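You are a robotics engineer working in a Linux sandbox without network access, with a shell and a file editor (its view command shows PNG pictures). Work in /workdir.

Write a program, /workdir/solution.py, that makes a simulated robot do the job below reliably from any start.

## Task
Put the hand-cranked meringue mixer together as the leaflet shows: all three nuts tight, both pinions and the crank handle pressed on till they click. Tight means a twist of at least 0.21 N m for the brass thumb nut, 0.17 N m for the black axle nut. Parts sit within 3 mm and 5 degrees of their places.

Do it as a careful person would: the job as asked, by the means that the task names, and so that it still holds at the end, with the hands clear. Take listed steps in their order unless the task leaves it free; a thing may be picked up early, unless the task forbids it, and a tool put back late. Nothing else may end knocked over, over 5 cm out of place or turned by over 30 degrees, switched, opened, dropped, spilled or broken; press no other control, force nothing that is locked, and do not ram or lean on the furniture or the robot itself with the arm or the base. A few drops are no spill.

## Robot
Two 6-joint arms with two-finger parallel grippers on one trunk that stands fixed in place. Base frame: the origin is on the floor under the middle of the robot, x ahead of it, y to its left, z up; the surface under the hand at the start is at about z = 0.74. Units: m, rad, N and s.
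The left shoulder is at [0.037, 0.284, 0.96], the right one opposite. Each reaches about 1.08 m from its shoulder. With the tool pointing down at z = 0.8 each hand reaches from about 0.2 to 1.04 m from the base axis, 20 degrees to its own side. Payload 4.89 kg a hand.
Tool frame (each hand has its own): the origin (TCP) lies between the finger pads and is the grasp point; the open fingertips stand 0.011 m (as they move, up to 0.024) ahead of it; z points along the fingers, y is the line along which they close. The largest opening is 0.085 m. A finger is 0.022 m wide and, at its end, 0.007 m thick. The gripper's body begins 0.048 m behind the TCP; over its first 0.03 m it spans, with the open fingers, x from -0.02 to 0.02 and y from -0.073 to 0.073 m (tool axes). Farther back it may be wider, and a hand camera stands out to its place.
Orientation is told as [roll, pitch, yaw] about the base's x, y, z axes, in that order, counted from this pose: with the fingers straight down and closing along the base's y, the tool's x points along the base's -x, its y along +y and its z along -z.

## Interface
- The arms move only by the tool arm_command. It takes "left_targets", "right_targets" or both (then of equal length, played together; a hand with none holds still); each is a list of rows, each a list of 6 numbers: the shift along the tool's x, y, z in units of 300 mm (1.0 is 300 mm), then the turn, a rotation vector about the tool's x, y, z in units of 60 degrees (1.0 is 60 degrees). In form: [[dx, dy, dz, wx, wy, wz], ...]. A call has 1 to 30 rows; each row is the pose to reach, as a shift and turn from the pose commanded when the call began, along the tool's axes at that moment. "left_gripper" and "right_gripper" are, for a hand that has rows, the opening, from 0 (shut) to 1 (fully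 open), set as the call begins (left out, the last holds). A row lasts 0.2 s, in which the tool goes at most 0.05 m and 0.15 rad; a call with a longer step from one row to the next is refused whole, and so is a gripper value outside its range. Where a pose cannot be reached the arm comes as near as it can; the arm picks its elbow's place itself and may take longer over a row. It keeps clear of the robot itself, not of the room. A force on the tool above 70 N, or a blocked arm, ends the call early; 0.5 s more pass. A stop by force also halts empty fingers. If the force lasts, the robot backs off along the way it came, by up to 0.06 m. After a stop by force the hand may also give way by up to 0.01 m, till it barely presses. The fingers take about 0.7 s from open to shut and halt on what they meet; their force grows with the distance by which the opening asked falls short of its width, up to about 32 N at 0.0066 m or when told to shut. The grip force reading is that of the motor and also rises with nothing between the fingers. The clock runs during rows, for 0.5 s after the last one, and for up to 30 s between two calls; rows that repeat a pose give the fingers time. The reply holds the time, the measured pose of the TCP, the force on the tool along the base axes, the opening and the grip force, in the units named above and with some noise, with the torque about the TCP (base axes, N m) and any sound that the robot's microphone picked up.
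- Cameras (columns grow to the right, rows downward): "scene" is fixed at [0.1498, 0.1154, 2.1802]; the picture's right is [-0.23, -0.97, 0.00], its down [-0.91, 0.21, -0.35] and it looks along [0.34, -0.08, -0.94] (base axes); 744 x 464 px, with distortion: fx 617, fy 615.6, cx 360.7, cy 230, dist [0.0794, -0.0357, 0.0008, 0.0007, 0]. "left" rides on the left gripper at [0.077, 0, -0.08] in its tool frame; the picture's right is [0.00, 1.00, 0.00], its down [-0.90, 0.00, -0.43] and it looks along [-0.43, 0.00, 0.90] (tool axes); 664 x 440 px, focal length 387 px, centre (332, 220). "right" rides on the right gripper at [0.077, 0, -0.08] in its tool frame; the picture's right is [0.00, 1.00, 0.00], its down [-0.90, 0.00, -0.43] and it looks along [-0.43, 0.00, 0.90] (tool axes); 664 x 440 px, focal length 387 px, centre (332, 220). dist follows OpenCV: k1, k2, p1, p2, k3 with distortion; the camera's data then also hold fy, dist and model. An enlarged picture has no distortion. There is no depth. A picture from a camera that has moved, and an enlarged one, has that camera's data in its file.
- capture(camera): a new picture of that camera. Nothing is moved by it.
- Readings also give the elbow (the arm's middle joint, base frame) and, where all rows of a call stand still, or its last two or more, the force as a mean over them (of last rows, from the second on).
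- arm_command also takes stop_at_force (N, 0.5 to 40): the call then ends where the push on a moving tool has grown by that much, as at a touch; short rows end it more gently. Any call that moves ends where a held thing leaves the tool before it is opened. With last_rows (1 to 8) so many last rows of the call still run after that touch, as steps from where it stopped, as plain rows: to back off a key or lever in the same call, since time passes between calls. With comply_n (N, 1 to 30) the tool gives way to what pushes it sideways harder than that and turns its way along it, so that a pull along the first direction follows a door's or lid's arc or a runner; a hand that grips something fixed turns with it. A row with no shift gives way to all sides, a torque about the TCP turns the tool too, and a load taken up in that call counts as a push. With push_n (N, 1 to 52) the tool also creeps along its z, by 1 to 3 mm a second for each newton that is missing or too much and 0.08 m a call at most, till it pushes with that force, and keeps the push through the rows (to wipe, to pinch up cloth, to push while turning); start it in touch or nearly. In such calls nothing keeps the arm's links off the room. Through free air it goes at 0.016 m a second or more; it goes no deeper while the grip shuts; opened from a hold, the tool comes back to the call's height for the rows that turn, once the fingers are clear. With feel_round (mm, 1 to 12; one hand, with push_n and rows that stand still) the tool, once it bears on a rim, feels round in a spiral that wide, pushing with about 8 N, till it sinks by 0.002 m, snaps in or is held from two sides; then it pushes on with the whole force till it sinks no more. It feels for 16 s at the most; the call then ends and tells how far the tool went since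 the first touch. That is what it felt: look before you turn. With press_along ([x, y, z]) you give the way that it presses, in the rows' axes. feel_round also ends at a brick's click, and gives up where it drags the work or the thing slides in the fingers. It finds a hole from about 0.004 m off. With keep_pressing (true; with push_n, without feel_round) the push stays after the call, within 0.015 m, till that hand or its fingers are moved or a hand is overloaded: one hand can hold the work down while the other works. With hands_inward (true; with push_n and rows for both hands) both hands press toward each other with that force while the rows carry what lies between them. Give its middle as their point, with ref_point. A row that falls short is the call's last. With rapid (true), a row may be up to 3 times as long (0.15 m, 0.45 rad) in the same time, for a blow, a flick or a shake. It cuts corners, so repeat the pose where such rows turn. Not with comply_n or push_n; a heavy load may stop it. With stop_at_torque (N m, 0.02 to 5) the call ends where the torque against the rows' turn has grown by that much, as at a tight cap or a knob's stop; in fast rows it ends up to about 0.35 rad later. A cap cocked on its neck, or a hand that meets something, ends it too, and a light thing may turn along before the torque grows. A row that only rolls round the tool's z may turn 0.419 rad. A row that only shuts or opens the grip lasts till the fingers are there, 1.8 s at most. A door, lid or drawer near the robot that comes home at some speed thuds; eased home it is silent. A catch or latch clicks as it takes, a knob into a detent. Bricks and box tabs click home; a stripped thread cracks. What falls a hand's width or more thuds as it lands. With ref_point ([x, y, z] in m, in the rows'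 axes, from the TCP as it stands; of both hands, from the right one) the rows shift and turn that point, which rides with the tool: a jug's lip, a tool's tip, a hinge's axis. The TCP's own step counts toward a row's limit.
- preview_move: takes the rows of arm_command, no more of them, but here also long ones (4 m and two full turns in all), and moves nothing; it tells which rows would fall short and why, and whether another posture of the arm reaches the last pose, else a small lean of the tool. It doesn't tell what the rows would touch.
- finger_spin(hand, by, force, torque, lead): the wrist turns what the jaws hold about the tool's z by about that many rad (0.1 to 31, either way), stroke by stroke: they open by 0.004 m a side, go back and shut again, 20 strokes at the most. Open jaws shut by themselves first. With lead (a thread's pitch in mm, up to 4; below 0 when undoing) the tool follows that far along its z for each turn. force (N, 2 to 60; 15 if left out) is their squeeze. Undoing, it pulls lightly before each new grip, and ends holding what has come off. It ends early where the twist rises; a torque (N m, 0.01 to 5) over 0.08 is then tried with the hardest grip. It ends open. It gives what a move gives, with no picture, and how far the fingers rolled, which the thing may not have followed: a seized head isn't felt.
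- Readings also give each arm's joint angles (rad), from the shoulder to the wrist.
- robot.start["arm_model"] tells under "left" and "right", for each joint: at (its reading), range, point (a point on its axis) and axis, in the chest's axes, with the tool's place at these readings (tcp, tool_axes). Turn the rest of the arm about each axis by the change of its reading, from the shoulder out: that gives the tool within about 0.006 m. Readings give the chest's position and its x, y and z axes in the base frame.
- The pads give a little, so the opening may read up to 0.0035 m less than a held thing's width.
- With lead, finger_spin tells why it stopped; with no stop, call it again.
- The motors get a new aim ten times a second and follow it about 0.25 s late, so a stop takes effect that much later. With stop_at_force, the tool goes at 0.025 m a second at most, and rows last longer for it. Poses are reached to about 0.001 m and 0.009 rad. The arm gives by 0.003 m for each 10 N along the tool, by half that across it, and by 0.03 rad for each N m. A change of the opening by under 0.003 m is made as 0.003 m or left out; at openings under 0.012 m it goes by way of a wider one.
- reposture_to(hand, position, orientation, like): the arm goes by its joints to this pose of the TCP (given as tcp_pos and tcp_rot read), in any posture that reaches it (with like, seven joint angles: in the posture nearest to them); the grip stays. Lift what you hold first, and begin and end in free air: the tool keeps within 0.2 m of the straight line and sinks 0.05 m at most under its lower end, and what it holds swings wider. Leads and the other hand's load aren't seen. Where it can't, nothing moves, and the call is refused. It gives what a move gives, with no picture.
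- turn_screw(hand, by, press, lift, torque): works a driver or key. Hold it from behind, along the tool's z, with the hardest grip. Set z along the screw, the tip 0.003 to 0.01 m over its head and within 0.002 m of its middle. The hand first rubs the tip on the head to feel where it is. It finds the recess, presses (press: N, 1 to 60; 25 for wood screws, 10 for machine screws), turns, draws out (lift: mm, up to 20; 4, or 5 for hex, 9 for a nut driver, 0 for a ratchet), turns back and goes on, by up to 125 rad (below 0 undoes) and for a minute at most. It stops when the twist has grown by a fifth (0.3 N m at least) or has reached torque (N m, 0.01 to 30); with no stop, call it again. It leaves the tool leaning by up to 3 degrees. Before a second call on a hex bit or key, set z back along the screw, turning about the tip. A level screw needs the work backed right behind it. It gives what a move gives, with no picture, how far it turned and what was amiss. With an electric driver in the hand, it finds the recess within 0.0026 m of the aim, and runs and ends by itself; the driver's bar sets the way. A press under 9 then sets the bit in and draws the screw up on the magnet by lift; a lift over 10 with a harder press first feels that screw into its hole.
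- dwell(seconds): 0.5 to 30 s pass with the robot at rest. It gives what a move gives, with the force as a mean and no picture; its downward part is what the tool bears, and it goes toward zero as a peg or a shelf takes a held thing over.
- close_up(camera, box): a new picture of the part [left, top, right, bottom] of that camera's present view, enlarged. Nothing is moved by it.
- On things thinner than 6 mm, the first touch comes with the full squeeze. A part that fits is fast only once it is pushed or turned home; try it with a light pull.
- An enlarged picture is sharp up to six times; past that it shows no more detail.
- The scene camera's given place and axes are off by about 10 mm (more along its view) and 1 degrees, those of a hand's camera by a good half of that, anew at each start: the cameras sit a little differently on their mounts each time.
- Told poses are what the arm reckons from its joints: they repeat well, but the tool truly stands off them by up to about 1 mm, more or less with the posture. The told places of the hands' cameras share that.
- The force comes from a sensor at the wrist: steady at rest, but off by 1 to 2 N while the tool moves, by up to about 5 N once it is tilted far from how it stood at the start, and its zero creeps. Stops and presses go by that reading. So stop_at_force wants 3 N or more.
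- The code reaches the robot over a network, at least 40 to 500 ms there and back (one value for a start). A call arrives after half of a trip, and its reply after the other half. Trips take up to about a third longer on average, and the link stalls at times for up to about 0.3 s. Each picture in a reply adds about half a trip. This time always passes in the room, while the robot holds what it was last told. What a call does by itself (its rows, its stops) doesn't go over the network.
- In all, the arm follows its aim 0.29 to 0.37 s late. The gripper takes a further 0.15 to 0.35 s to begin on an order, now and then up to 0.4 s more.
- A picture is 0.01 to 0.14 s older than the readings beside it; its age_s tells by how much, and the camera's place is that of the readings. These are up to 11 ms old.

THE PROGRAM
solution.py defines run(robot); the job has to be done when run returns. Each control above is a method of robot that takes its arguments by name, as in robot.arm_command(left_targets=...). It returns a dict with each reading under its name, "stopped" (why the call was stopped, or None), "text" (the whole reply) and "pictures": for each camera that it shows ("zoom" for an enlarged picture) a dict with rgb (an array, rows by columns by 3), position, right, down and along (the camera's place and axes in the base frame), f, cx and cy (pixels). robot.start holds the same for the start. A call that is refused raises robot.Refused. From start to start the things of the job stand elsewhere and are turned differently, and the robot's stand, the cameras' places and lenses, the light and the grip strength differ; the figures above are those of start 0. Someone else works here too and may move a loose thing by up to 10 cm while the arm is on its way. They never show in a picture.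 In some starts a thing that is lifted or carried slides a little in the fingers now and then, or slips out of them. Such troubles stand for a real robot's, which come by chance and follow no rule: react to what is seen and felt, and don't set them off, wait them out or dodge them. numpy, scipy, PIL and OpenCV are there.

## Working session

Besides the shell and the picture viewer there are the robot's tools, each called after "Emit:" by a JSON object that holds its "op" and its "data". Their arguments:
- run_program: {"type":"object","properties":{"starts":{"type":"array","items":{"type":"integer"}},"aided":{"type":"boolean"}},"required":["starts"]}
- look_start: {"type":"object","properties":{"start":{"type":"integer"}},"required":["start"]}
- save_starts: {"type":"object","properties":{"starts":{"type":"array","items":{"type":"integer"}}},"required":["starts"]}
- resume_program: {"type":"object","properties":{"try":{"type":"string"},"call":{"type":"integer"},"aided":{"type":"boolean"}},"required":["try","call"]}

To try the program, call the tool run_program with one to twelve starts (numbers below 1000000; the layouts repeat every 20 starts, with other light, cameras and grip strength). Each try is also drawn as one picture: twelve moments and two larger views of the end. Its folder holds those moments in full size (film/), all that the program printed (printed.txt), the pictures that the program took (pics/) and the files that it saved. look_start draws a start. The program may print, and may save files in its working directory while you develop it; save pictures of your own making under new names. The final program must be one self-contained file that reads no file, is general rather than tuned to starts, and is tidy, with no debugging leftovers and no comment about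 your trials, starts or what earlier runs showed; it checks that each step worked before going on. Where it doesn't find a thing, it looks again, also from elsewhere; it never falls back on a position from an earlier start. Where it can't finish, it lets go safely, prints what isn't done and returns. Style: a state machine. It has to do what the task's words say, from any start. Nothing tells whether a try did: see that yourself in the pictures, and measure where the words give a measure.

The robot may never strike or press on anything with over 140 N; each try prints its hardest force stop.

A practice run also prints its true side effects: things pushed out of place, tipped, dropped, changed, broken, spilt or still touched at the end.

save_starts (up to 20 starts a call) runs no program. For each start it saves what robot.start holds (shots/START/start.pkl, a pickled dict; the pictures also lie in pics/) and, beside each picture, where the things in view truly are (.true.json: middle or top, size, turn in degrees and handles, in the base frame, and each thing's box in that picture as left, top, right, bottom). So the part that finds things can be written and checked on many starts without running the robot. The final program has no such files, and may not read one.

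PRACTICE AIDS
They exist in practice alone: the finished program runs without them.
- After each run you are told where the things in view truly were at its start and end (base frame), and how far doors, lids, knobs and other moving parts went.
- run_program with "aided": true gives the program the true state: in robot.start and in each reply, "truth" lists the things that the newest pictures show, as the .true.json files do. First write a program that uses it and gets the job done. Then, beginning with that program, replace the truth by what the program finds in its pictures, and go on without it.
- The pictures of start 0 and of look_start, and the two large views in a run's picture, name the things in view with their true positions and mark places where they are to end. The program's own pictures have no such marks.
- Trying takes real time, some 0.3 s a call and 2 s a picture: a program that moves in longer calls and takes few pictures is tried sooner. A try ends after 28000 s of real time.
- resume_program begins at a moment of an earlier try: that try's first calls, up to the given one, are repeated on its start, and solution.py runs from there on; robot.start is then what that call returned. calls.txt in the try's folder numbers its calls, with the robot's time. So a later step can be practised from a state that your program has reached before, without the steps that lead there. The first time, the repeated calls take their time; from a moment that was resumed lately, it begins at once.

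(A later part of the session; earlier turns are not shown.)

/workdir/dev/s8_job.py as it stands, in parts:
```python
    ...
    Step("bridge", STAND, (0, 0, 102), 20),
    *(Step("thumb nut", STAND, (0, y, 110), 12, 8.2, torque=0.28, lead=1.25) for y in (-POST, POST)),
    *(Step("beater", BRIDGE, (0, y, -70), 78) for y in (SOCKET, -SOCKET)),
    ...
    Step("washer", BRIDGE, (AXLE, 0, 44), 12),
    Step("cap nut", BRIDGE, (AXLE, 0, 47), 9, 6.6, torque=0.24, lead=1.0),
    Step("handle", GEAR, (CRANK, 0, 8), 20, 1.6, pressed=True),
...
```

```bash
cd /workdir && sed -i 's/torque=0.28, lead=1.25/torque=0.36, lead=1.25/; s/torque=0.24, lead=1.0/torque=0.3, lead=1.0/' dev/s8_job.py && grep -n "torque=" dev/s8_job.py && cat dev/s0_head.py dev/s1_arm.py dev/s2_cam.py
```

```text
24:    *(Step("thumb nut", STAND, (0, y, 110), 12, 8.2, torque=0.36, lead=1.25) for y in (-POST, POST)),
30:    Step("cap nut", BRIDGE, (AXLE, 0, 47), 9, 6.6, torque=0.3, lead=1.0),
425:            reply = hand.call("finger_spin", hand=hand.name, by=25, force=15, torque=step.torque, lead=step.lead)
"""Assembles the hand-cranked meringue mixer in the order of its leaflet."""
import itertools
from contextlib import suppress
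from dataclasses import dataclass
from enum import Enum, auto

import cv2
import numpy as np
from scipy import ndimage, sparse
from scipy.optimize import least_squares
from scipy.sparse.csgraph import dijkstra
from scipy.spatial.transform import Rotation, Slerp

MM = 0.001
X, Y, Z = np.eye(3)
TOOL_DOWN = np.diag([-1.0, 1.0, -1.0])


class Trouble(Exception):
    """A step did not work out; the state machine looks again and retries."""


class Lost(Trouble):
    """A thing is not where it was thought to be; the whole table has to be looked over."""


class Askew(Trouble):
    """The part in the fingers lies in an unknown way; it has to be set down and taken anew."""


# ---------------------------------------------------------------- geometry

def unit(v):
    v = np.asarray(v, float)
    return v / np.maximum(np.linalg.norm(v, axis=-1, keepdims=True), 1e-12)


def norm(v):
    return np.linalg.norm(v, axis=-1)


def turn(rotvec):
    return Rotation.from_rotvec(rotvec).as_matrix()


def rotvec(matrix):
    return Rotation.from_matrix(matrix).as_rotvec()


def wrap(angle, period=2 * np.pi):
    return (angle + period / 2) % period - period / 2


def angle_between(a, b):
    return float(np.arccos(np.clip(unit(a) @ unit(b), -1, 1)))


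def swing(a, b):
    """The shortest rotation that takes direction a to direction b."""
    axis = np.cross(a, b)
    if norm(axis) < 1e-9:
        axis = np.cross(a, X if abs(a[0]) < 0.9 else Y)
    return turn(unit(axis) * angle_between(a, b))


def heading(v):
    return float(np.arctan2(v[1], v[0]))


def level(angle):
    return np.array([np.cos(angle), np.sin(angle), 0.0])


def tool_axes(yaw=0.0, lean=0.0):
    """Fingers down, turned by yaw; a positive lean raises the camera's side."""
    return turn(Z * yaw) @ turn(Y * lean) @ TOOL_DOWN


class Pose:
    """A rigid placement: position p and axes R."""

    def __init__(self, p=(0, 0, 0), R=np.eye(3)):
        self.p, self.R = np.array(p, float), np.array(R, float)

    def __matmul__(self, other):
        return Pose(self.p + self.R @ other.p, self.R @ other.R)

    def __call__(self, points):
        return np.asarray(points, float) @ self.R.T + self.p

    @property
    def inv(self):
        return Pose(-self.R.T @ self.p, self.R.T)

    @property
    def axis(self):
        return self.R[:, 2]

    def shifted(self, by):
        return Pose(self.p + by, self.R)

    def spun(self, angle):
        return Pose(self.p, self.R @ turn(Z * angle))

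    def turned_about(self, point, R):
        return Pose(point + R @ (self.p - point), R @ self.R)

    def nudged(self, step):
        """Shifted by step[:3] and turned about its own origin by step[3:]."""
        return Pose(self.p + step[:3], turn(step[3:]) @ self.R)


# ---------------------------------------------------------------- arms

CAMERA_ON_TOOL = Pose([0.077, 0, -0.08],
                      np.array([[0, 1, 0], [-0.9032, 0, -0.4292], [-0.4292, 0, 0.9032]]).T)
FULL_OPENING = 0.085


class Linkage:
    """Closed-form inverse kinematics of one arm, in the posture it starts in."""

    def __init__(self, model, chest):
        points, axes = chest(model["point"]), np.array(model["axis"]) @ chest.R.T
        tool = Pose(chest(model["tcp"]), chest.R @ np.array(model["tool_axes"]).T)
        side = unit(axes[1])
        self.base = points[0]
        self.hand_length = float((tool.p - points[5]) @ tool.axis)
        wrist = tool.p - tool.axis * self.hand_length
        self.offsets = [float((q - self.base) @ side) for q in (points[1], points[3], points[4], wrist)]
        self.upper = float(norm(np.cross(points[3] - points[1], side)))
        self.fore = float(norm(np.cross(points[4] - points[3], side)))
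        forward = unit(np.cross(tool.axis, side))
        self.wrist_length = float((wrist - points[5]) @ forward)
        self.roll_limit = model["range"][6][1]
        self.roll_sign = float(np.sign(axes[6] @ tool.axis))
        self.roll_zero = model["at"][6] - self.roll_sign * self._roll(tool, forward)

    @staticmethod
    def _roll(tool, forward):
        return np.arctan2(forward @ tool.R[:, 1], -forward @ tool.R[:, 0])

    def solve(self, tool, slack=0.0):
        """The last joint's angle and the corners of the arm, or None with less reach to spare than the slack."""
        wrist = tool.p - tool.axis * self.hand_length
        span = norm((wrist - self.base)[:2])
        if span < abs(self.offsets[3]) + 0.09 + slack:
            return None
        ahead = level(heading(wrist - self.base) - np.arcsin(self.offsets[3] / span))
        side = np.cross(Z, ahead)
        forward = np.cross(tool.axis, side)
        if norm(forward) < 0.3 + 2 * slack:
            return None
        forward = unit(forward)
        knuckle = wrist - forward * self.wrist_length
        u, w = (knuckle - self.base) @ ahead, knuckle[2] - self.base[2]
        reach = np.hypot(u, w)
        if not 0.2 + slack < reach < self.upper + self.fore - 0.008 - slack:
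            return None
        rise = np.arctan2(w, u) + np.arccos((self.upper ** 2 + reach ** 2 - self.fore ** 2) / (2 * self.upper * reach))
        elbow = self.base + self.upper * (ahead * np.cos(rise) + Z * np.sin(rise)) + side * self.offsets[1]
        forearm_end = knuckle + side * (self.offsets[2] - self.offsets[3])
        roll = wrap(self.roll_zero + self.roll_sign * self._roll(tool, forward))
        return roll, (elbow, forearm_end, knuckle, wrist, side, forward)


class Hand:
    """One arm with its gripper and camera; load is the part that it holds, posed in the tool's axes."""

    def __init__(self, robot, name, readings):
        self.robot, self.name, self.readings = robot, name, readings
        self.side = 1 if name == "left" else -1
        chest = Pose(readings["chest position"], np.array(readings["chest axes"]).T)
        self.linkage = Linkage(robot.start["arm_model"][name], chest)
        self.told_mount, self.mount, self.bias, self.tone = CAMERA_ON_TOOL, CAMERA_ON_TOOL, np.zeros(3), None
        picture = robot.start["pictures"][name]
        self.picture_size, self.focal = np.array(picture["rgb"].shape[1::-1]), float(picture["f"])
        self.load, self.taken, self.snaps = None, None, 0

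    def read(self, key):
        return np.array(self.readings[f"{self.name}_{key}"], float)

    @property
    def pose(self):
        """The tool's pose, in the same terms as the places that its camera is told to be at."""
        return Pose(self.read("tcp_pos") + self.bias,
                    Rotation.from_euler("xyz", self.read("tcp_rot")).as_matrix() @ TOOL_DOWN)

    @property
    def opening(self):
        return float(self.read("opening"))

    @property
    def carried(self):
        return self.load and Thing(self.load.kind, self.load.shape, self.pose @ self.load.pose)

    def call(self, control, **arguments):
        try:
            reply = getattr(self.robot, control)(**arguments)
        except self.robot.Refused as refusal:
            raise Trouble(f"{control} was refused: {refusal}") from None
        self.readings.update(reply)
        heard = " ".join(line for line in reply["text"].splitlines() if line.startswith("heard"))
        self.snaps += "snap" in heard or "click" in heard
        return reply

    def look(self, point=None, radius=1.0):
        """A view of all that the camera sees, or enlarged to a ball round a point."""
        size, focal = self.picture_size, self.focal
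        local = (self.pose @ self.mount).inv(point if point is not None else self.pose.p)
        half = size / size[1] * max(radius * focal / local[2], size[1] / 12)
        if half[1] < 0.45 * size[1]:
            centre = np.clip(size / 2 + focal * local[:2] / local[2], half, size - half)
            box = [int(v) for v in (*(centre - half), *(centre + half))]
            picture = self.call("close_up", camera=self.name, box=box)["pictures"]["zoom"]
        else:
            picture = self.call("capture", camera=self.name)["pictures"][self.name]
        view = View(picture, self.told_mount, self.mount, self.opening)
        self.bias = view.bias = view.tool.p - self.read("tcp_pos")
        return view

    def calibrate(self, views):
        """Learns where on the tool the camera is told to be, and where it is; gives the points the views share."""
        rows = [np.hstack([np.eye(3), view.tool.R]) for view in views] + [np.diag([0.3] * 3 + [0.1] * 3)]
        biases = np.concatenate([view.bias for view in views] + [np.zeros(6)])
        offset = np.linalg.lstsq(np.vstack(rows), biases, rcond=None)[0][3:]
        self.told_mount, self.bias = self.told_mount.shifted(offset), self.bias - self.pose.R @ offset
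        for view in views:
            view.tool = view.tool @ Pose(-offset)
        self.mount, points = find_mount(views)
        for view in views:
            view.mount = self.mount
        self.tone = table_tone(views[-4:])
        return points

    def play(self, poses, opening=None, **options):
        """Runs through the poses, one a row; returns the last reply."""
        start, reply = self.pose, None
        while poses:
            rows = []
            for pose in poses[:30]:
                step = start.inv @ pose
                spin = rotvec(step.R)
                if rows and norm(spin) > 2.8:
                    break
                rows.append([float(v) for v in (*step.p / 0.3, *spin / np.radians(60))])
            arguments = {f"{self.name}_targets": rows}
            if opening is not None:
                arguments[f"{self.name}_gripper"] = float(np.clip(opening / FULL_OPENING, 0, 1))
            reply = self.call("arm_command", **arguments, **options)
            if reply["stopped"]:
                break
            start, poses = poses[len(rows) - 1], poses[len(rows):]
        return reply

    def line(self, start, goal, step=0.04):
        """Poses along a straight line, rolled the way that the wrist allows; None if out of reach."""
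        tilt = rotvec(swing(start.axis, goal.axis)) if angle_between(start.axis, goal.axis) > 1e-6 else np.zeros(3)
        roll = rotvec((turn(tilt) @ start.R).T @ goal.R)[2]
        for spin in (roll, roll - 2 * np.pi * np.sign(roll)):
            count = int(max(norm(goal.p - start.p) / step, np.hypot(spin, norm(tilt)) / min(0.13, step * 8))) + 1
            poses = [Pose(start.p + (goal.p - start.p) * t, turn(tilt * t) @ start.R).spun(spin * t)
                     for t in np.arange(count + 1) / count]
            solved = [self.linkage.solve(pose, 0.0 if k else -0.007) for k, pose in enumerate(poses)]
            if any(s is None for s in solved):
                return None
            rolls = np.unwrap([s[0] for s in solved])
            if np.all(np.abs(rolls) <= max(self.linkage.roll_limit - 0.04, abs(rolls[0]))):
                return poses[1:]
        return None

    def move(self, goal, step=0.04, rest=2, opening=None, **options):
        poses = self.line(self.pose, goal, step)
        if poses is None:
            raise Trouble(f"the {self.name} hand cannot reach {goal.p.round(3)}")
        return self.play(poses + [goal] * rest, opening, **options)

    def shift(self, by, **options):
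        return self.move(self.pose.shifted(by), **options)

    def retreat(self, distance, ways):
        """Moves off along the first of the ways that is within reach, or else up and towards the shoulder."""
        home = unit((self.linkage.base - self.pose.p) * (1, 1, 0))
        for way in (*ways, Z + 0.4 * home, Z - 0.4 * home):
            if self.line(self.pose, self.pose.shifted(way * distance)):
                return self.shift(way * distance, step=0.012)
        raise Trouble(f"the {self.name} hand cannot draw back")

    def grip(self, opening):
        return self.play([self.pose], opening)


# ---------------------------------------------------------------- cameras

class View:
    """A picture with the corrected pose of its camera and the hand that took it."""

    def __init__(self, picture, told_mount, mount, opening):
        axes = np.array([picture["right"], picture["down"], picture["along"]], float).T
        told = Pose(picture["position"], Rotation.from_matrix(axes).as_matrix())
        self.tool, self.bias = told @ told_mount.inv, np.zeros(3)
        self.mount, self.rgb, self.opening = mount, picture["rgb"], opening
        self.f, self.centre = float(picture["f"]), np.array([picture["cx"], picture["cy"]], float) - 0.5
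        self.size = np.array(self.rgb.shape[1::-1])

    @property
    def camera(self):
        return self.tool @ self.mount

    def project(self, points):
        local = self.camera.inv(points)
        return self.centre + self.f * local[..., :2] / np.maximum(local[..., 2:], 1e-3)

    def depth(self, points):
        return (np.asarray(points, float) - self.camera.p) @ self.camera.axis

    def local_rays(self, pixels):
        flat = (np.asarray(pixels, float) - self.centre) / self.f
        return unit(np.concatenate([flat, np.ones(flat.shape[:-1] + (1,))], -1))

    def rays(self, pixels):
        return self.local_rays(pixels) @ self.camera.R.T

    def on_plane(self, pixels, height):
        rays = self.rays(pixels)
        return self.camera.p + rays * (height - self.camera.p[2]) / np.minimum(rays[..., 2:], -1e-3)

    def shows(self, pixels, margin=2):
        return np.all((pixels >= margin) & (pixels <= self.size - 1 - margin), axis=-1)


def meet(origins_a, rays_a, origins_b, rays_b):
    """Where pairs of rays pass each other, and the angle by which they miss."""
    across = np.cross(rays_a, rays_b)
    base = origins_b - origins_a
    square = np.maximum(np.sum(across * across, -1), 1e-9)
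    along_a = np.sum(np.cross(base, rays_b) * across, -1) / square
    along_b = np.sum(np.cross(base, rays_a) * across, -1) / square
    points = (origins_a + rays_a * along_a[..., None] + origins_b + rays_b * along_b[..., None]) / 2
    miss = np.sum(base * across, -1) / np.sqrt(square) / np.maximum(np.hypot(along_a, along_b), 0.1)
    return points, np.where(np.minimum(along_a, along_b) > 0.12, miss, 1.0)


def matched_rays(views):
    """Features seen in two views: the views' numbers and the rays in their cameras."""
    sift, matcher = cv2.SIFT_create(3000, contrastThreshold=0.012, enable_precise_upscale=True), cv2.BFMatcher()
    found = []
    for view in views:
        gray = cv2.cvtColor(view.rgb, cv2.COLOR_RGB2GRAY)
        gray = cv2.convertScaleAbs(gray, alpha=220 / max(np.percentile(gray, 99), 1))
        points, descriptors = sift.detectAndCompute(gray, None)
        found.append((view.local_rays([p.pt for p in points]), descriptors))
    matches = []
    for i, j in itertools.combinations(range(len(views)), 2):
        for best, second in matcher.knnMatch(found[i][1], found[j][1], k=2):
            if best.distance < 0.7 * second.distance:
                matches.append((i, j, found[i][0][best.queryIdx], found[j][0][best.trainIdx]))
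    return [np.array(column) for column in zip(*matches)]


def find_mount(views):
    """Finds the camera's mount from overlapping views; also gives the points they share."""
    first, second, rays_a, rays_b = matched_rays(views)
    spread = np.concatenate([[8 * MM] * 3, [0.012] * 3] + [[0.15 * MM] * 3 + [0.0003] * 3] * len(views))

    def intersect(x, keep):
        steps = (x * spread).reshape(-1, 6)
        mount = CAMERA_ON_TOOL.nudged(steps[0])
        cameras = [view.tool.nudged(step) @ mount for view, step in zip(views, steps[1:])]
        origins, axes = np.array([c.p for c in cameras]), np.array([c.R for c in cameras])
        i, j = first[keep], second[keep]
        return meet(origins[i], np.einsum("nij,nj->ni", axes[i], rays_a[keep]),
                    origins[j], np.einsum("nij,nj->ni", axes[j], rays_b[keep]))

    x, everything = np.zeros(len(spread)), np.ones(len(first), bool)
    for gate in (0.03, 0.008, 0.003, 0.0015):
        keep = np.abs(intersect(x, everything)[1]) < gate
        if keep.sum() < 150:
            raise Trouble("too few features to calibrate the camera")

        def residuals(y):
            miss = intersect(y, keep)[1] / gate * 3
            return np.concatenate([np.arcsinh(miss) * gate / 0.003, y])

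        x = least_squares(residuals, x, method="lm", max_nfev=8 * len(x)).x
    mount = CAMERA_ON_TOOL.nudged((x * spread)[:6])
    wide = keep & (norm(np.array([v.tool.p for v in views])[first] - np.array([v.tool.p for v in views])[second]) > 0.06)
    return mount, intersect(x, wide)[0]
```

```bash
cd /workdir && cat dev/build.sh dev/dbg.py dev/trace.py
```

```text
#!/bin/bash
# build.sh [extra files...]: sections + extras -> solution.py
cd /workdir; cat dev/s[0-9]_*.py "$@" > solution.py; cat dev/s[0-9]_*.py > dev/lib.py; python3 -m py_compile solution.py

import pickle, time
np.set_printoptions(precision=4, suppress=True, linewidth=200)
def dump(name, obj):
    pickle.dump(obj, open(name + '.pkl', 'wb'))
def brief(h, r=None, tag=''):
    r = r or h.readings
    extra = [l for l in r["text"].split("\n") if not l.startswith(("left_", "right_", "chest", "clock", "left joints", "right joints", "stops so", "stopped in"))]
    print(f"{tag} t={h.readings['clock']} p={h.pose.p} rot={h.read('tcp_rot')} F={h.force} T={h.read('ft_torque')} o={h.opening} g={h.read('gripper_force')} stop={(r["stopped"] or "")[:110]} {extra}")
_LOG = []
def print(*a):
    if not _LOG: _LOG.append(open('log.txt', 'w'))
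    _LOG[0].write(' '.join(str(x) for x in a) + '\n'); _LOG[0].flush()


# ======================================================= dev trace
import builtins, os, traceback
_N = [0]
def _f(v): return np.round(np.asarray(v) * 1000, 1).tolist()
def _overlay(tag, view, kind, pose, screens=()):
    _N[0] += 1
    im = np.clip(view.rgb * 1.3, 0, 255).astype(np.uint8).copy()
    e = Evidence(view, None, screens).edges(SHAPES[kind], pose)
    for q, o in zip(view.project(pose(e[0])), e[3]):
        cv2.circle(im, (int(round(q[0] * 16)), int(round(q[1] * 16))), 18, (0, 255, 0) if o else (255, 0, 255), -1, cv2.LINE_AA, 4)
    name = f'o{_N[0]:03d}_{tag}_{kind.replace(" ", "")}'
    cv2.imwrite(name + '.jpg', im[::-1, ::-1, ::-1], [cv2.IMWRITE_JPEG_QUALITY, 80])
    return name
def _pk(view): return dict(rgb=cv2.imencode('.png', view.rgb)[1], f=view.f, centre=view.centre, tool=(view.tool.p, view.tool.R), mount=(view.mount.p, view.mount.R), opening=view.opening)
def _ts(things): return [(t.kind, t.pose.p, t.pose.R) for t in things]
def _delta(kind, a, b): return f'd={_f(b(SHAPES[kind].heart) - a(SHAPES[kind].heart))} r={np.degrees(rotvec(b.R @ a.R.T)).round(1).tolist()}'
_JOB = []
_refit = refit
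def refit(kind, pose, sight, screens, spring):
    fit = _refit(kind, pose, sight, screens, spring)
    n = _overlay('ref', sight.view, kind, fit.pose, screens)
    dump(n, dict(kind=kind, pose=(pose.p, pose.R), fit=(fit.pose.p, fit.pose.R), views=[_pk(sight.view)], screens=_ts(screens), spring=spring, tone=_JOB[0].hand.tone))
    print(f'    {n} s={fit.support:.2f} c={fit.colour:.2f} n={fit.count} {_delta(kind, pose, fit.pose)}')
    return fit
_inhand = fit_in_hand
def fit_in_hand(kind, pose, sight):
    fit = _inhand(kind, pose, sight); t = sight.view.tool.inv
    n = _overlay('hand', sight.view, kind, fit.pose)
    dump(n, dict(kind=kind, pose=(pose.p, pose.R), fit=(fit.pose.p, fit.pose.R), views=[_pk(sight.view)], screens=[], tone=_JOB[0].hand.tone))
    print(f'    {n} s={fit.support:.2f} c={fit.colour:.2f} n={fit.count} {_delta(kind, t @ pose, t @ fit.pose)} heart={_f((t @ fit.pose)(SHAPES[kind].heart))} pitch={np.degrees(pitch_of(t @ fit.pose)):.1f} o={sight.view.opening}')
    return fit
_recognise = recognise
def recognise(kind, guess, sights, screens=(), polish=2):
    fit = _recognise(kind, guess, sights, screens, polish)
    if polish == 2:
        n = [_overlay('find', s.view, kind, fit.pose if fit else guess, screens) for s in sights][0]
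        dump(n, dict(kind=kind, pose=(guess.p, guess.R), fit=fit and (fit.pose.p, fit.pose.R), views=[_pk(s.view) for s in sights], screens=_ts(screens), tone=_JOB[0].hand.tone))
        print(f'    {n} ' + (f's={fit.support:.2f} c={fit.colour:.2f} n={fit.count} at={_f(fit.pose(SHAPES[kind].middle))} tilt={np.degrees(angle_between(fit.pose.axis, Z)):.0f} {_delta(kind, guess, fit.pose).split(" r=")[0]}' if fit else 'None'))
    return fit
_call = Hand.call
_CALLS = [0]
def _traced_call(self, control, **a):
    _CALLS[0] += 1
    r = _call(self, control, **a)
    extra = [l for l in r['text'].split('\n') if l.startswith(('heard', 'fingers rolled', 'strokes', 'felt', 'feel'))]
    opts = {k: v for k, v in a.items() if k in ('stop_at_force', 'push_n', 'feel_round')}
    if r.get('stopped') or extra or 'push_n' in a or a.get('stop_at_force', 7) != 7:
        print(f"    #{_CALLS[0]} {control} {opts} p={_f(self.pose.p)} F={self.read('contact_force').tolist()} o={self.opening} {(r.get('stopped') or '')[:70]} {extra or ''}" + (f" load={_f(self.carried.pose.p - _JOB[0].seat_pose(_JOB[0].step.rest).p)}" if self.load and _JOB[0].bench.mixer else ''))
        if 'feel_round' in a: print('      ', [l for l in r['text'].split('\n') if not l.startswith(('left', 'right', 'chest', 'clock'))])
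    return r
Hand.call = _traced_call
_TROUBLES = []
def _wrap(name):
    inner = getattr(Job, name)
    def outer(self):
        _JOB[:] = [self]; t0 = time.process_time()
        print(f"[{self.hand.readings['clock']:.0f}s #{_CALLS[0]}] {name.upper()} {STEPS[min(self.done, 13)].kind} ({self.done}) {self.hand.name}")
        if name == 'find':
            dump(f'state{_CALLS[0]:04d}', _state(self))
        try:
            out = inner(self)
        except Exception as t:
            print('  !!', type(t).__name__, t if isinstance(t, Trouble) else traceback.format_exc()); _TROUBLES.append(f'{self.done}:{name}: {str(t)[:60]}'); raise
        if name == 'survey':
            print('    table', round(self.bench.table, 4), self.bench.area.round(2).tolist(), [_f(h.told_mount.p - CAMERA_ON_TOOL.p) for h in self.hands], 'stand', _f(self.bench.mixer[0].pose.p), round(np.degrees(heading(self.bench.mixer[0].pose.R[:, 0])), 1), [(t.kind, _f(t.heart)[:2]) for t in self.bench.loose])
        if name == 'find' and out is State.PICK:
            g = self.grasp; print(f'    grasp {self.hand.name} pitch={np.degrees(g.style[0]):.0f} lean={np.degrees(angle_between(g.tool.axis, -Z)):.0f} yaw={np.degrees(heading(np.cross(g.tool.R[:, 1], Z))):.0f} h={_f(g.style[1:3])} o={g.opening} cpu={time.process_time() - t0:.0f}')
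        return out
    setattr(Job, name, outer)
def _state(J):
    B = J.bench; L = B.leaflet
    return dict(done=J.done, hand=J.hand.name, table=B.table, bare=B.bare, leaflet=(L.shape.solids[0].loop, L.shape.height, L.pose.p, L.pose.R),
                groups={g: [(t.kind, t.pose.p, t.pose.R, t.margin) for t in getattr(B, g)] for g in ('fittings', 'mixer', 'loose')},
                hands=[(h.mount.p, h.mount.R, h.bias, h.tone) for h in J.hands], told=[h.told_mount.p for h in J.hands], area=B.area)
def _restore(J, d):
    B = J.bench; J.done, J.surveys, B.table, B.bare = d['done'], 1, d['table'], d['bare']
    loop, h, p, R = d['leaflet']; B.leaflet = Thing('leaflet', Shape(Prism(loop / MM, 0, h / MM, spacing=8), spacing=8), Pose(p, R))
    for g, L in d['groups'].items(): setattr(B, g, [Thing(k, SHAPES[k], Pose(p, R), m) for k, p, R, m in L])
    for hand, (p, R, bias, tone) in zip(J.hands, d['hands']):
        hand.mount, hand.bias, hand.tone = Pose(p, R), bias, tone
        if hand.name == d['hand']: J.hand = hand
    for hand, p in zip(J.hands, d.get('told', [])): hand.told_mount = Pose(p, CAMERA_ON_TOOL.R)
    B.area = d.get('area', B.area)
for _s in State:
    if _s is not State.END: _wrap(_s.name.lower())
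def run(robot):
    t0 = time.time(); J = Job(robot)
    try:
        J.run()
    except Exception:
        builtins.print(traceback.format_exc()[-900:])
    builtins.print(f'done {J.done}/14 real {time.time() - t0:.0f}s cpu {time.process_time():.0f}s', _TROUBLES[:8], len(_TROUBLES))
```

```bash
cd /workdir && cat dev/s3_shape.py dev/s4_parts.py dev/s5_fit.py
```

```text
# ---------------------------------------------------------------- shapes

def circle(radius, count=48, at=(0, 0)):
    angles = np.arange(count) * 2 * np.pi / count
    return np.stack([at[0] + radius * np.cos(angles), at[1] + radius * np.sin(angles)], 1)


def lobed(outer, inner, count):
    angles = np.arange(count * 6) * np.pi / 3 / count
    radii = (outer + inner) / 2 + (outer - inner) / 2 * np.cos(count * angles)
    return circle(1, count * 6) * radii[:, None]


def toothed(tip, root, count, tip_width, root_width):
    tooth = np.array([[root, -root_width / 2], [tip, -tip_width / 2], [tip, tip_width / 2], [root, root_width / 2]])
    return np.concatenate([tooth @ turn(Z * 2 * np.pi * k / count)[:2, :2].T for k in range(count)])


def lift(flat, height):
    return np.column_stack([flat, np.broadcast_to(height, len(flat))])


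class Region:
    """A flat outline with holes, as a fine raster for inside tests."""

    CELL = 0.1 * MM

    def __init__(self, loops):
        self.origin = loops[0].min(0) - 2 * self.CELL
        cells = [np.round((loop - self.origin) / self.CELL).astype(np.int32) for loop in loops]
        self.raster = np.zeros(cells[0].max(0)[::-1] + 3, np.uint8)
        cv2.fillPoly(self.raster, cells, 1)

    def contains(self, u, v):
        column = np.clip((u - self.origin[0]) / self.CELL + 0.5, 0, self.raster.shape[1] - 1).astype(int)
        row = np.clip((v - self.origin[1]) / self.CELL + 0.5, 0, self.raster.shape[0] - 1).astype(int)
        return self.raster[row, column] > 0


def along_loop(loop, spacing):
    """Evenly spaced points on a counter-clockwise loop, with their tangents and outward normals."""
    sides = np.roll(loop, -1, 0) - loop
    ends = np.cumsum(norm(sides))
    stations = (np.arange(int(ends[-1] / spacing)) + 0.5) * spacing
    side = np.searchsorted(ends, stations)
    tangents = unit(sides)[side]
    points = loop[side] + sides[side] - tangents * (ends[side] - stations)[:, None]
    return points, tangents, tangents[:, ::-1] * (1, -1)


class Prism:
    """An upright extrusion of an outline with holes (mm)."""

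    def __init__(self, outline, low, high, holes=(), spacing=1.0, painted=True):
        loops = [np.array(outline, float) * MM] + [np.array(hole, float)[::-1] * MM for hole in holes]
        self.low, self.high, self.painted = low * MM, high * MM, painted
        self.region, self.loop = Region(loops), loops[0]
        points, tangents, normals = (np.concatenate(c) for c in zip(*(along_loop(l, spacing * MM) for l in loops)))
        self.creases = [np.concatenate(c) for c in zip(*(
            (lift(points, z), lift(tangents, 0), unit(lift(normals, up)))
            for z, up in ((self.low, -1), (self.high, 1))))]
        hull = cv2.convexHull((self.loop / MM).astype(np.float32))[:, 0] * MM
        hull = hull[::max(1, len(hull) // 32)]
        self.corners = np.concatenate([lift(hull, self.low), lift(hull, self.high)])
        self.heights = np.linspace(self.low, self.high, int((high - low) / spacing) + 2)[1:-1]

    def contains(self, q):
        return (q[..., 2] > self.low) & (q[..., 2] < self.high) & self.region.contains(q[..., 0], q[..., 1])

    def surface(self, spacing):
        rim = along_loop(self.loop, spacing)[0]
        low, high = self.loop.min(0), self.loop.max(0)
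        face = np.mgrid[low[0]:high[0]:spacing, low[1]:high[1]:spacing].reshape(2, -1).T
        face = face[self.region.contains(*face.T)]
        heights = np.linspace(self.low, self.high, int((self.high - self.low) / spacing) + 2)
        return np.concatenate([lift(rim, z) for z in heights] + [lift(face, z) for z in (self.low, self.high)])

    def edges(self, eye):
        sight = unit(self.loop - eye[:2])
        across = unit(-eye[:2])[::-1] * (1, -1)
        rims = [(lift(np.tile(self.loop[np.argmax(sight @ across * s)], (len(self.heights), 1)), self.heights),
                 np.tile(Z, (len(self.heights), 1)), np.tile([*across * s, 0], (len(self.heights), 1))) for s in (1, -1)]
        return [np.concatenate(c) for c in zip(self.creases, *rims)]


class Turned:
    """A body of revolution from its counter-clockwise (radius, height) profile (mm)."""

    def __init__(self, profile, at=(0, 0), spacing=1.0, painted=True):
        loop = np.array(profile, float) * MM
        self.loop, self.at, self.painted = loop, np.array([*at, 0.0]) * MM, painted
        self.region = Region([np.where(loop[:, :1] > 0, loop, loop - (MM, 0))])
        points, tangents, normals = along_loop(loop, spacing * MM)
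        outer = (points[:, 0] > 0) & (normals[:, 0] > 0.1)
        self.flank = points[outer], tangents[outer], normals[outer]
        after = unit(np.roll(loop, -1, 0) - loop)
        creases = [(np.zeros((0, 3)),) * 3]
        for (radius, z), a, b in zip(loop, np.roll(after, 1, 0), after):
            if radius > 0 and a[0] * b[1] - a[1] * b[0] > 0.62:
                ring, out = circle(1, max(12, int(2 * np.pi * radius / spacing / MM))), unit(a - b)
                creases.append((lift(ring * radius, z) + self.at, lift(ring[:, ::-1] * (-1, 1), 0),
                                lift(ring * out[0], out[1])))
        self.creases = [np.concatenate(c) for c in zip(*creases)]
        hull = cv2.convexHull((loop / MM).astype(np.float32))[:, 0] * MM
        self.corners = np.concatenate([lift(circle(r, 24), z) for r, z in hull if r > 0]) + self.at

    def contains(self, q):
        return self.region.contains(np.hypot(q[..., 0] - self.at[0], q[..., 1] - self.at[1]), q[..., 2])

    def surface(self, spacing):
        profile = np.concatenate([along_loop(self.loop, spacing)[0], self.loop])
        return np.concatenate([lift(circle(r, int(2 * np.pi * r / spacing) + 1), z) for r, z in profile]) + self.at

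    def edges(self, eye):
        eye = eye - self.at
        points, tangents, normals = self.flank
        cosine = (points[:, 0] - (eye[2] - points[:, 1]) * normals[:, 1] / normals[:, 0]) / max(norm(eye[:2]), 1e-6)
        seen = np.abs(cosine) < 0.98
        rims = []
        for s in (1, -1):
            angles = heading(eye) + s * np.arccos(cosine[seen])
            ring = np.stack([np.cos(angles), np.sin(angles)], 1)
            point, tangent, normal = (lift(ring * v[seen, :1], v[seen, 1]) for v in self.flank)
            rims.append((point + self.at, unit(np.cross(normal, point - eye)), normal))
        return [np.concatenate(c) for c in zip(self.creases, *rims)]


class Shape:
    """Solids that make up a thing, with envelopes for its wiry bits; the origin is the middle of its underside."""

    def __init__(self, *solids, period=0.0, envelopes=(), spacing=2.5):
        self.solids, self.period = solids, period
        self.corners = np.concatenate([s.corners for s in (*solids, *envelopes)])
        self.low, self.high = self.corners.min(0), self.corners.max(0)
        self.height = self.high[2]
        self.middle = Z * self.height / 2
        self.reach = float(norm(self.corners - self.middle).max())
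        self.skin = np.concatenate([s.surface(spacing * MM) for s in (*solids, *envelopes)])
        self.paint = np.concatenate([s.surface(spacing * MM) for s in solids if s.painted])
        self.heart = Z * self.paint[:, 2].mean()
        self.paint_reach = float(norm(self.paint - self.heart).max())

    def contains(self, points):
        near = np.all((points > self.low - 0.5 * MM) & (points < self.high + 0.5 * MM), -1)
        inside = np.zeros(near.shape, bool)
        inside[near] = np.any([s.contains(points[near]) for s in self.solids], 0)
        return inside

    def blocks(self, points, rays, count=48, crowding=1.7):
        """Whether rays that leave the points run into this shape; the probes crowd at the rays' starts."""
        start = np.maximum(np.sum((self.middle - points) * rays, 1) - self.reach, 0)
        steps = 0.2 * MM + 2 * self.reach * np.linspace(0, 1, count) ** crowding
        return self.contains(points[:, None] + rays[:, None] * (start[:, None] + steps)[..., None]).any(1)

    def edges(self, eye):
        """The edges seen from eye: points, tangents, normals, and which bound the painted outline."""
        found = [(*e, np.full(len(e[0]), s.painted)) for s in self.solids for e in [s.edges(eye)]]
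        points, tangents, normals, painted = (np.concatenate(c) for c in zip(*found))
        off = points + normals * 0.3 * MM
        rays = unit(eye - off)
        seen = ~self.blocks(off, rays)
        outward = unit(np.cross(tangents, rays))
        outward *= np.sign(np.sum(outward * normals, 1))[:, None]
        outline = ~self.blocks((points + outward * 0.4 * MM)[seen], -rays[seen]) & painted[seen]
        return points[seen], tangents[seen], outward[seen], outline


# ---------------------------------------------------------------- the mixer's parts (mm)

POST, SOCKET, AXLE, CRANK = 86.0, 24.0, 45.9, 31.0
CUPS = np.array([(95, 5, 9), (95, 90, 9)]) * MM


def mirrored(half):
    return half + [(x, -y) for x, y in reversed(half)]


def pin(radius, low, high):
    return [(0, low), (radius, low), (radius, high - 1), (radius - 1, high), (0, high)]


def stud(radius, low, shoulder, thread, high):
    return [(0, low), (radius, low), (radius, shoulder)] + pin(thread, shoulder, high)[1:]


SHAPES = {
    "stand": Shape(
        Prism(mirrored([(-62, -104.4), (62, -104.4)]), 1.2, 14.8, spacing=4),
        Turned([(0, 14), (39.8, 14), (39.8, 22), (0, 22)], spacing=3),
        *(Turned(stud(9, 14, 102, 3.9, 122), (0, s * POST), 2, painted=False) for s in (1, -1)), period=np.pi),
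    "board": Shape(Prism(mirrored([(-145, -140), (145, -140)]), 0, 9, spacing=5), period=np.pi, spacing=3.5),
    "cup": Shape(Turned([(17.5, 0), (22, 0), (22, 34), (17.5, 34)], spacing=2)),
    "ring": Shape(Turned([(42.7, 0), (51, 0), (51, 16), (43.9, 16), (41.5, 12), (41.5, 2)], spacing=3)),
    "bowl": Shape(Turned([(0, 0), (38, 0), (41, 6), (41, 14), (46.2, 20), (55, 32), (59.9, 46), (60.6, 62), (61, 76),
                          (59.4, 76), (59, 62), (58.3, 46), (53.4, 32), (44.6, 21), (39.5, 15), (39.5, 5), (0, 5)],
                         spacing=3),
                  Turned([(0, 3), (38.8, 3), (38.8, 6.1), (0, 6.1)], spacing=2.5, painted=False)),
    "bridge": Shape(
        Prism(mirrored([(-28, -51), (-15, -51), (-15, -102), (15, -102), (15, -51), (28, -51), (28, -15), (60, -15)]),
              0, 8, [circle(r, 48, (0, s * y)) for r, y in ((4.5, POST), (19.3, SOCKET)) for s in (1, -1)], 2.5),
        Turned(stud(5, 8, 44, 3, 56), (AXLE, 0), painted=False), period=2 * np.pi),
    "thumb nut": Shape(Prism(lobed(14.7, 14.1, 12), 4, 14, [circle(4.2)]),
                       Turned([(4.2, 0), (10, 0), (10, 4), (4.2, 4)]), period=np.pi / 6),
    "beater": Shape(
        Turned([(0, 66.5), (15, 66.5), (18.8, 72), (18.8, 78), (22, 78), (22, 87.5), (0, 87.5)], spacing=1.5),
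        Turned([(0, 87.8), (3.95, 87.8), (3.95, 97.6), (3.6, 98.2), (0, 98.2)], painted=False),
        envelopes=[Turned([(0, 0), (8, 0), (14, 6), (15, 16), (4, 52), (3, 66.5), (0, 66.5)])]),
    "pinion": Shape(Prism(toothed(13.35, 9.95, 15, 1.5, 2.5), 0, 13, [circle(4.3)], 0.9), period=2 * np.pi / 15),
    "spacer": Shape(Turned([(6.5, 0), (10.5, 0), (10.5, 13), (6.5, 13), (5.4, 11.4), (5.4, 1.6)])),
    "gear": Shape(Prism(toothed(41.25, 37.95, 50, 1.4, 2.6), 0, 8, [circle(5.4)], 2.3),
                  Turned([(5.4, 8), (12, 8), (12, 22), (5.4, 22)]),
                  Turned(pin(3.7, 8, 28), (CRANK, 0), painted=False), period=2 * np.pi),
    "washer": Shape(Turned([(3.4, 0), (11, 0), (11, 3), (3.4, 3)])),
    "cap nut": Shape(Prism(lobed(13.1, 11.85, 8), 0, 11, [circle(4)]),
                     Turned([(0, 11), (11.1, 11), (11.1, 13.5), (10.3, 15), (9, 15.8), (7, 16), (0, 16)]),
                     period=np.pi / 4),
    "handle": Shape(Turned([(5.3, 0), (7.75, 0), (7.75, 31.5), (11.2, 40), (11.3, 50), (10.6, 53), (8.7, 55),
                            (4, 56), (0, 56), (0, 20), (4, 20), (4, 2)])),
}


# ---------------------------------------------------------------- fitting shapes to pictures

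def fingertip(opening):
    """How far the fingertips stand ahead of the TCP."""
    return float(np.interp(opening, [0, 0.015, 0.03, 0.045, 0.065, 0.085],
                           [0.024, 0.0243, 0.0235, 0.0217, 0.0175, 0.011]))


def pad_middle(opening):
    """How far ahead of the TCP the pads bear on a part."""
    return fingertip(opening) - 0.008


def behind_fingers(view, points):
    """Which points the hand's own fingers hide from its camera."""
    eye = view.tool.inv(view.camera.p)
    sight = view.tool.inv(points) - eye
    tip, half = fingertip(view.opening), view.opening / 2
    hidden = np.zeros(len(points), bool)
    for width, inner, outer, front in ((0.012, -0.0005, 0.009, 0.001), (0.009, 0.004, 0.0145, -0.005),
                                       (0.021, -0.003, 0.03, -0.036)):
        for s in (1, -1):
            box = np.array([[-width, s * (half + inner), -0.1], [width, s * (half + outer), tip + front]])
            crossings = (box[:, None] - eye) / np.where(sight == 0, 1e-9, sight)
            hidden |= crossings.min(0).max(1) < np.minimum(crossings.max(0).min(1), 0.995)
    return hidden


@dataclass
class Fit:
    """A shape's pose, with the shares of its edges and of its colour that the pictures bear out."""
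    pose: Pose
    support: float
    count: int
    colour: float = 1.0

    @property
    def merit(self):
        return (self.support - 0.5) * np.sqrt(self.count)

    @property
    def sound(self):
        return self.support > 0.56 and self.support + 0.8 * self.colour > 0.8

    @property
    def likely(self):
        return self.sound or (self.support > 0.38 and self.colour > 0.7)

    @property
    def as_expected(self):
        """Good enough for a thing that was known to be there, which shade may have robbed of its colour."""
        return self.likely or self.support > 0.56


class Evidence:
    """One view made ready for edge fitting; mask tells how much each pixel looks like the part."""

    def __init__(self, view, mask=None, screens=()):
        self.view, self.screens = view, screens
        logs = np.log(view.rgb.astype(np.float32) + 12)
        colour = logs @ np.float32([[0.33, 1.3, 0.45], [0.33, -1.3, 0.45], [0.33, 0, -0.9]])
        self.layers = np.dstack([colour, np.zeros_like(logs[..., 0]) if mask is None else mask.astype(np.float32)])
        self.masked, self.blurred = mask is not None, {}

    def visible(self, points):
        """Which points are in the picture, and behind neither the fingers nor a screen."""
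        view = self.view
        seen = view.shows(view.project(points), 4) & ~behind_fingers(view, points)
        for screen in self.screens:
            local = screen.pose.inv(points[seen])
            rays = unit(screen.pose.inv(view.camera.p) - local)
            seen[seen] = ~screen.shape.blocks(local, rays, int(screen.shape.reach / (0.8 * MM)), 1)
        return seen

    def edges(self, shape, pose):
        """The shape's edges that this view can see, in the shape's own axes."""
        found = shape.edges(pose.inv(self.view.camera.p))
        seen = self.visible(pose(found[0]))
        return [column[seen] for column in found]

    def profiles(self, pixels, normals, stride, outline):
        """Edge strength at 25 stations across each edge."""
        blur = float(max(0.8, np.round(stride * 1.5) / 2))
        if blur not in self.blurred:
            self.blurred[blur] = cv2.GaussianBlur(self.layers, (0, 0), blur)
        stations = np.arange(-14, 15) * stride
        tangents = normals[:, ::-1] * (1, -1)
        samples = 0
        for aside in (-2, 0, 2):
            at = (pixels + tangents * aside * blur)[:, None] + normals[:, None] * stations[:, None]
            samples = samples + cv2.remap(self.blurred[blur], at.astype(np.float32), None, cv2.INTER_LINEAR,
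                                          borderMode=cv2.BORDER_REPLICATE) / 3
        change = samples[:, 4:] - samples[:, :-4] + samples[:, 3:-1] - samples[:, 1:-3]
        strength = norm(change[..., :3])
        strength = strength / (strength + 0.15)
        if self.masked:
            leaving = np.clip(0.3 - change[..., 3], 0.08, 1.3)
            strength *= np.where(outline[:, None], leaving, 1)
        return strength


def edge_offsets(evidence, edges, pose, span):
    """For each model edge the offset to the picture's edge, its strength, and its gradient by the pose."""
    view = evidence.view
    points, tangents, outward, outline = edges
    world = pose(points)
    pixels, scale = view.project(world), view.f / view.depth(world)
    across = unit(np.cross(tangents @ pose.R.T, world - view.camera.p))
    across *= np.sign(np.sum(across * (outward @ pose.R.T), 1))[:, None]
    normals = unit((across @ view.camera.R)[:, :2])
    stride = max(0.6, float(np.median(scale)) * span / 12)
    strength = evidence.profiles(pixels, normals, stride, outline)
    stations = np.arange(-12, 13)
    peaks = np.zeros_like(strength)
    middle = strength[:, 1:-1]
    peaks[:, 1:-1] = middle * ((middle >= strength[:, :-2]) & (middle > strength[:, 2:]))
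    best = np.clip(np.argmax(peaks * np.exp(-(stations / 11) ** 2), 1), 1, 23)
    a, b, c = (strength[np.arange(len(best)), best + k] for k in (-1, 0, 1))
    station = stations[best] + np.clip((a - c) / np.minimum(2 * (a + c - 2 * b), -1e-6), -0.5, 0.5)
    gradient = np.hstack([across, np.cross(world - pose.p, across)])
    return station * stride / scale, peaks[np.arange(len(best)), best], gradient, stride * 12 / np.median(scale)


def fit_shape(shape, pose, evidence, spans=(3, 2, 1.2, 0.7), prior=None):
    """Pulls a shape onto the edges in the pictures; prior is (pose, 6 x 6 information) or None."""
    for span in spans:
        edges = [e.edges(shape, pose) for e in evidence]
        if sum(len(e[0]) for e in edges) < 20:
            return Fit(pose, 0.0, 1)
        for _ in range(3):
            found = [edge_offsets(e, seen, pose, span * MM) for e, seen in zip(evidence, edges) if len(seen[0])]
            offsets, strengths, gradients = (np.concatenate(c) for c in list(zip(*found))[:3])
            scale = max(f[3] for f in found) / 5
            damping = np.diag([1.0] * 3 + [shape.reach ** 2] * 3) * 0.02 / scale ** 2
            pull, spring, step = np.zeros(6), np.zeros((6, 6)), np.zeros(6)
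            if prior is not None:
                spring = prior[1]
                pull = spring @ np.concatenate([prior[0].p - pose.p, rotvec(prior[0].R @ pose.R.T)])
            for loosen in (2.5, 1.6, 1, 1):
                weights = strengths / (1 + ((offsets - gradients @ step) / (scale * loosen)) ** 2) ** 2
                weighted = gradients.T * weights / (3 * scale) ** 2
                step = np.linalg.solve(weighted @ gradients + spring + damping, weighted @ offsets + pull)
            pose = pose.nudged(step)
    misses = (offsets - gradients @ step) / (scale * 1.6)
    return Fit(pose, float(np.mean(np.minimum(strengths / 0.4, 1) * np.exp(-misses ** 2))), len(misses))


def stiffness(shift, tilt, axes=np.eye(3), lever=np.zeros(3)):
    """The information matrix of a pose known to these spreads along the axes, about a point off its origin."""
    change = np.kron(np.eye(2), axes.T)
    change[:3, 3:] = axes.T @ np.cross(np.eye(3), lever).T
    return change.T @ np.diag(1 / np.concatenate([np.ones(3) * shift, np.ones(3) * tilt]) ** 2) @ change
```

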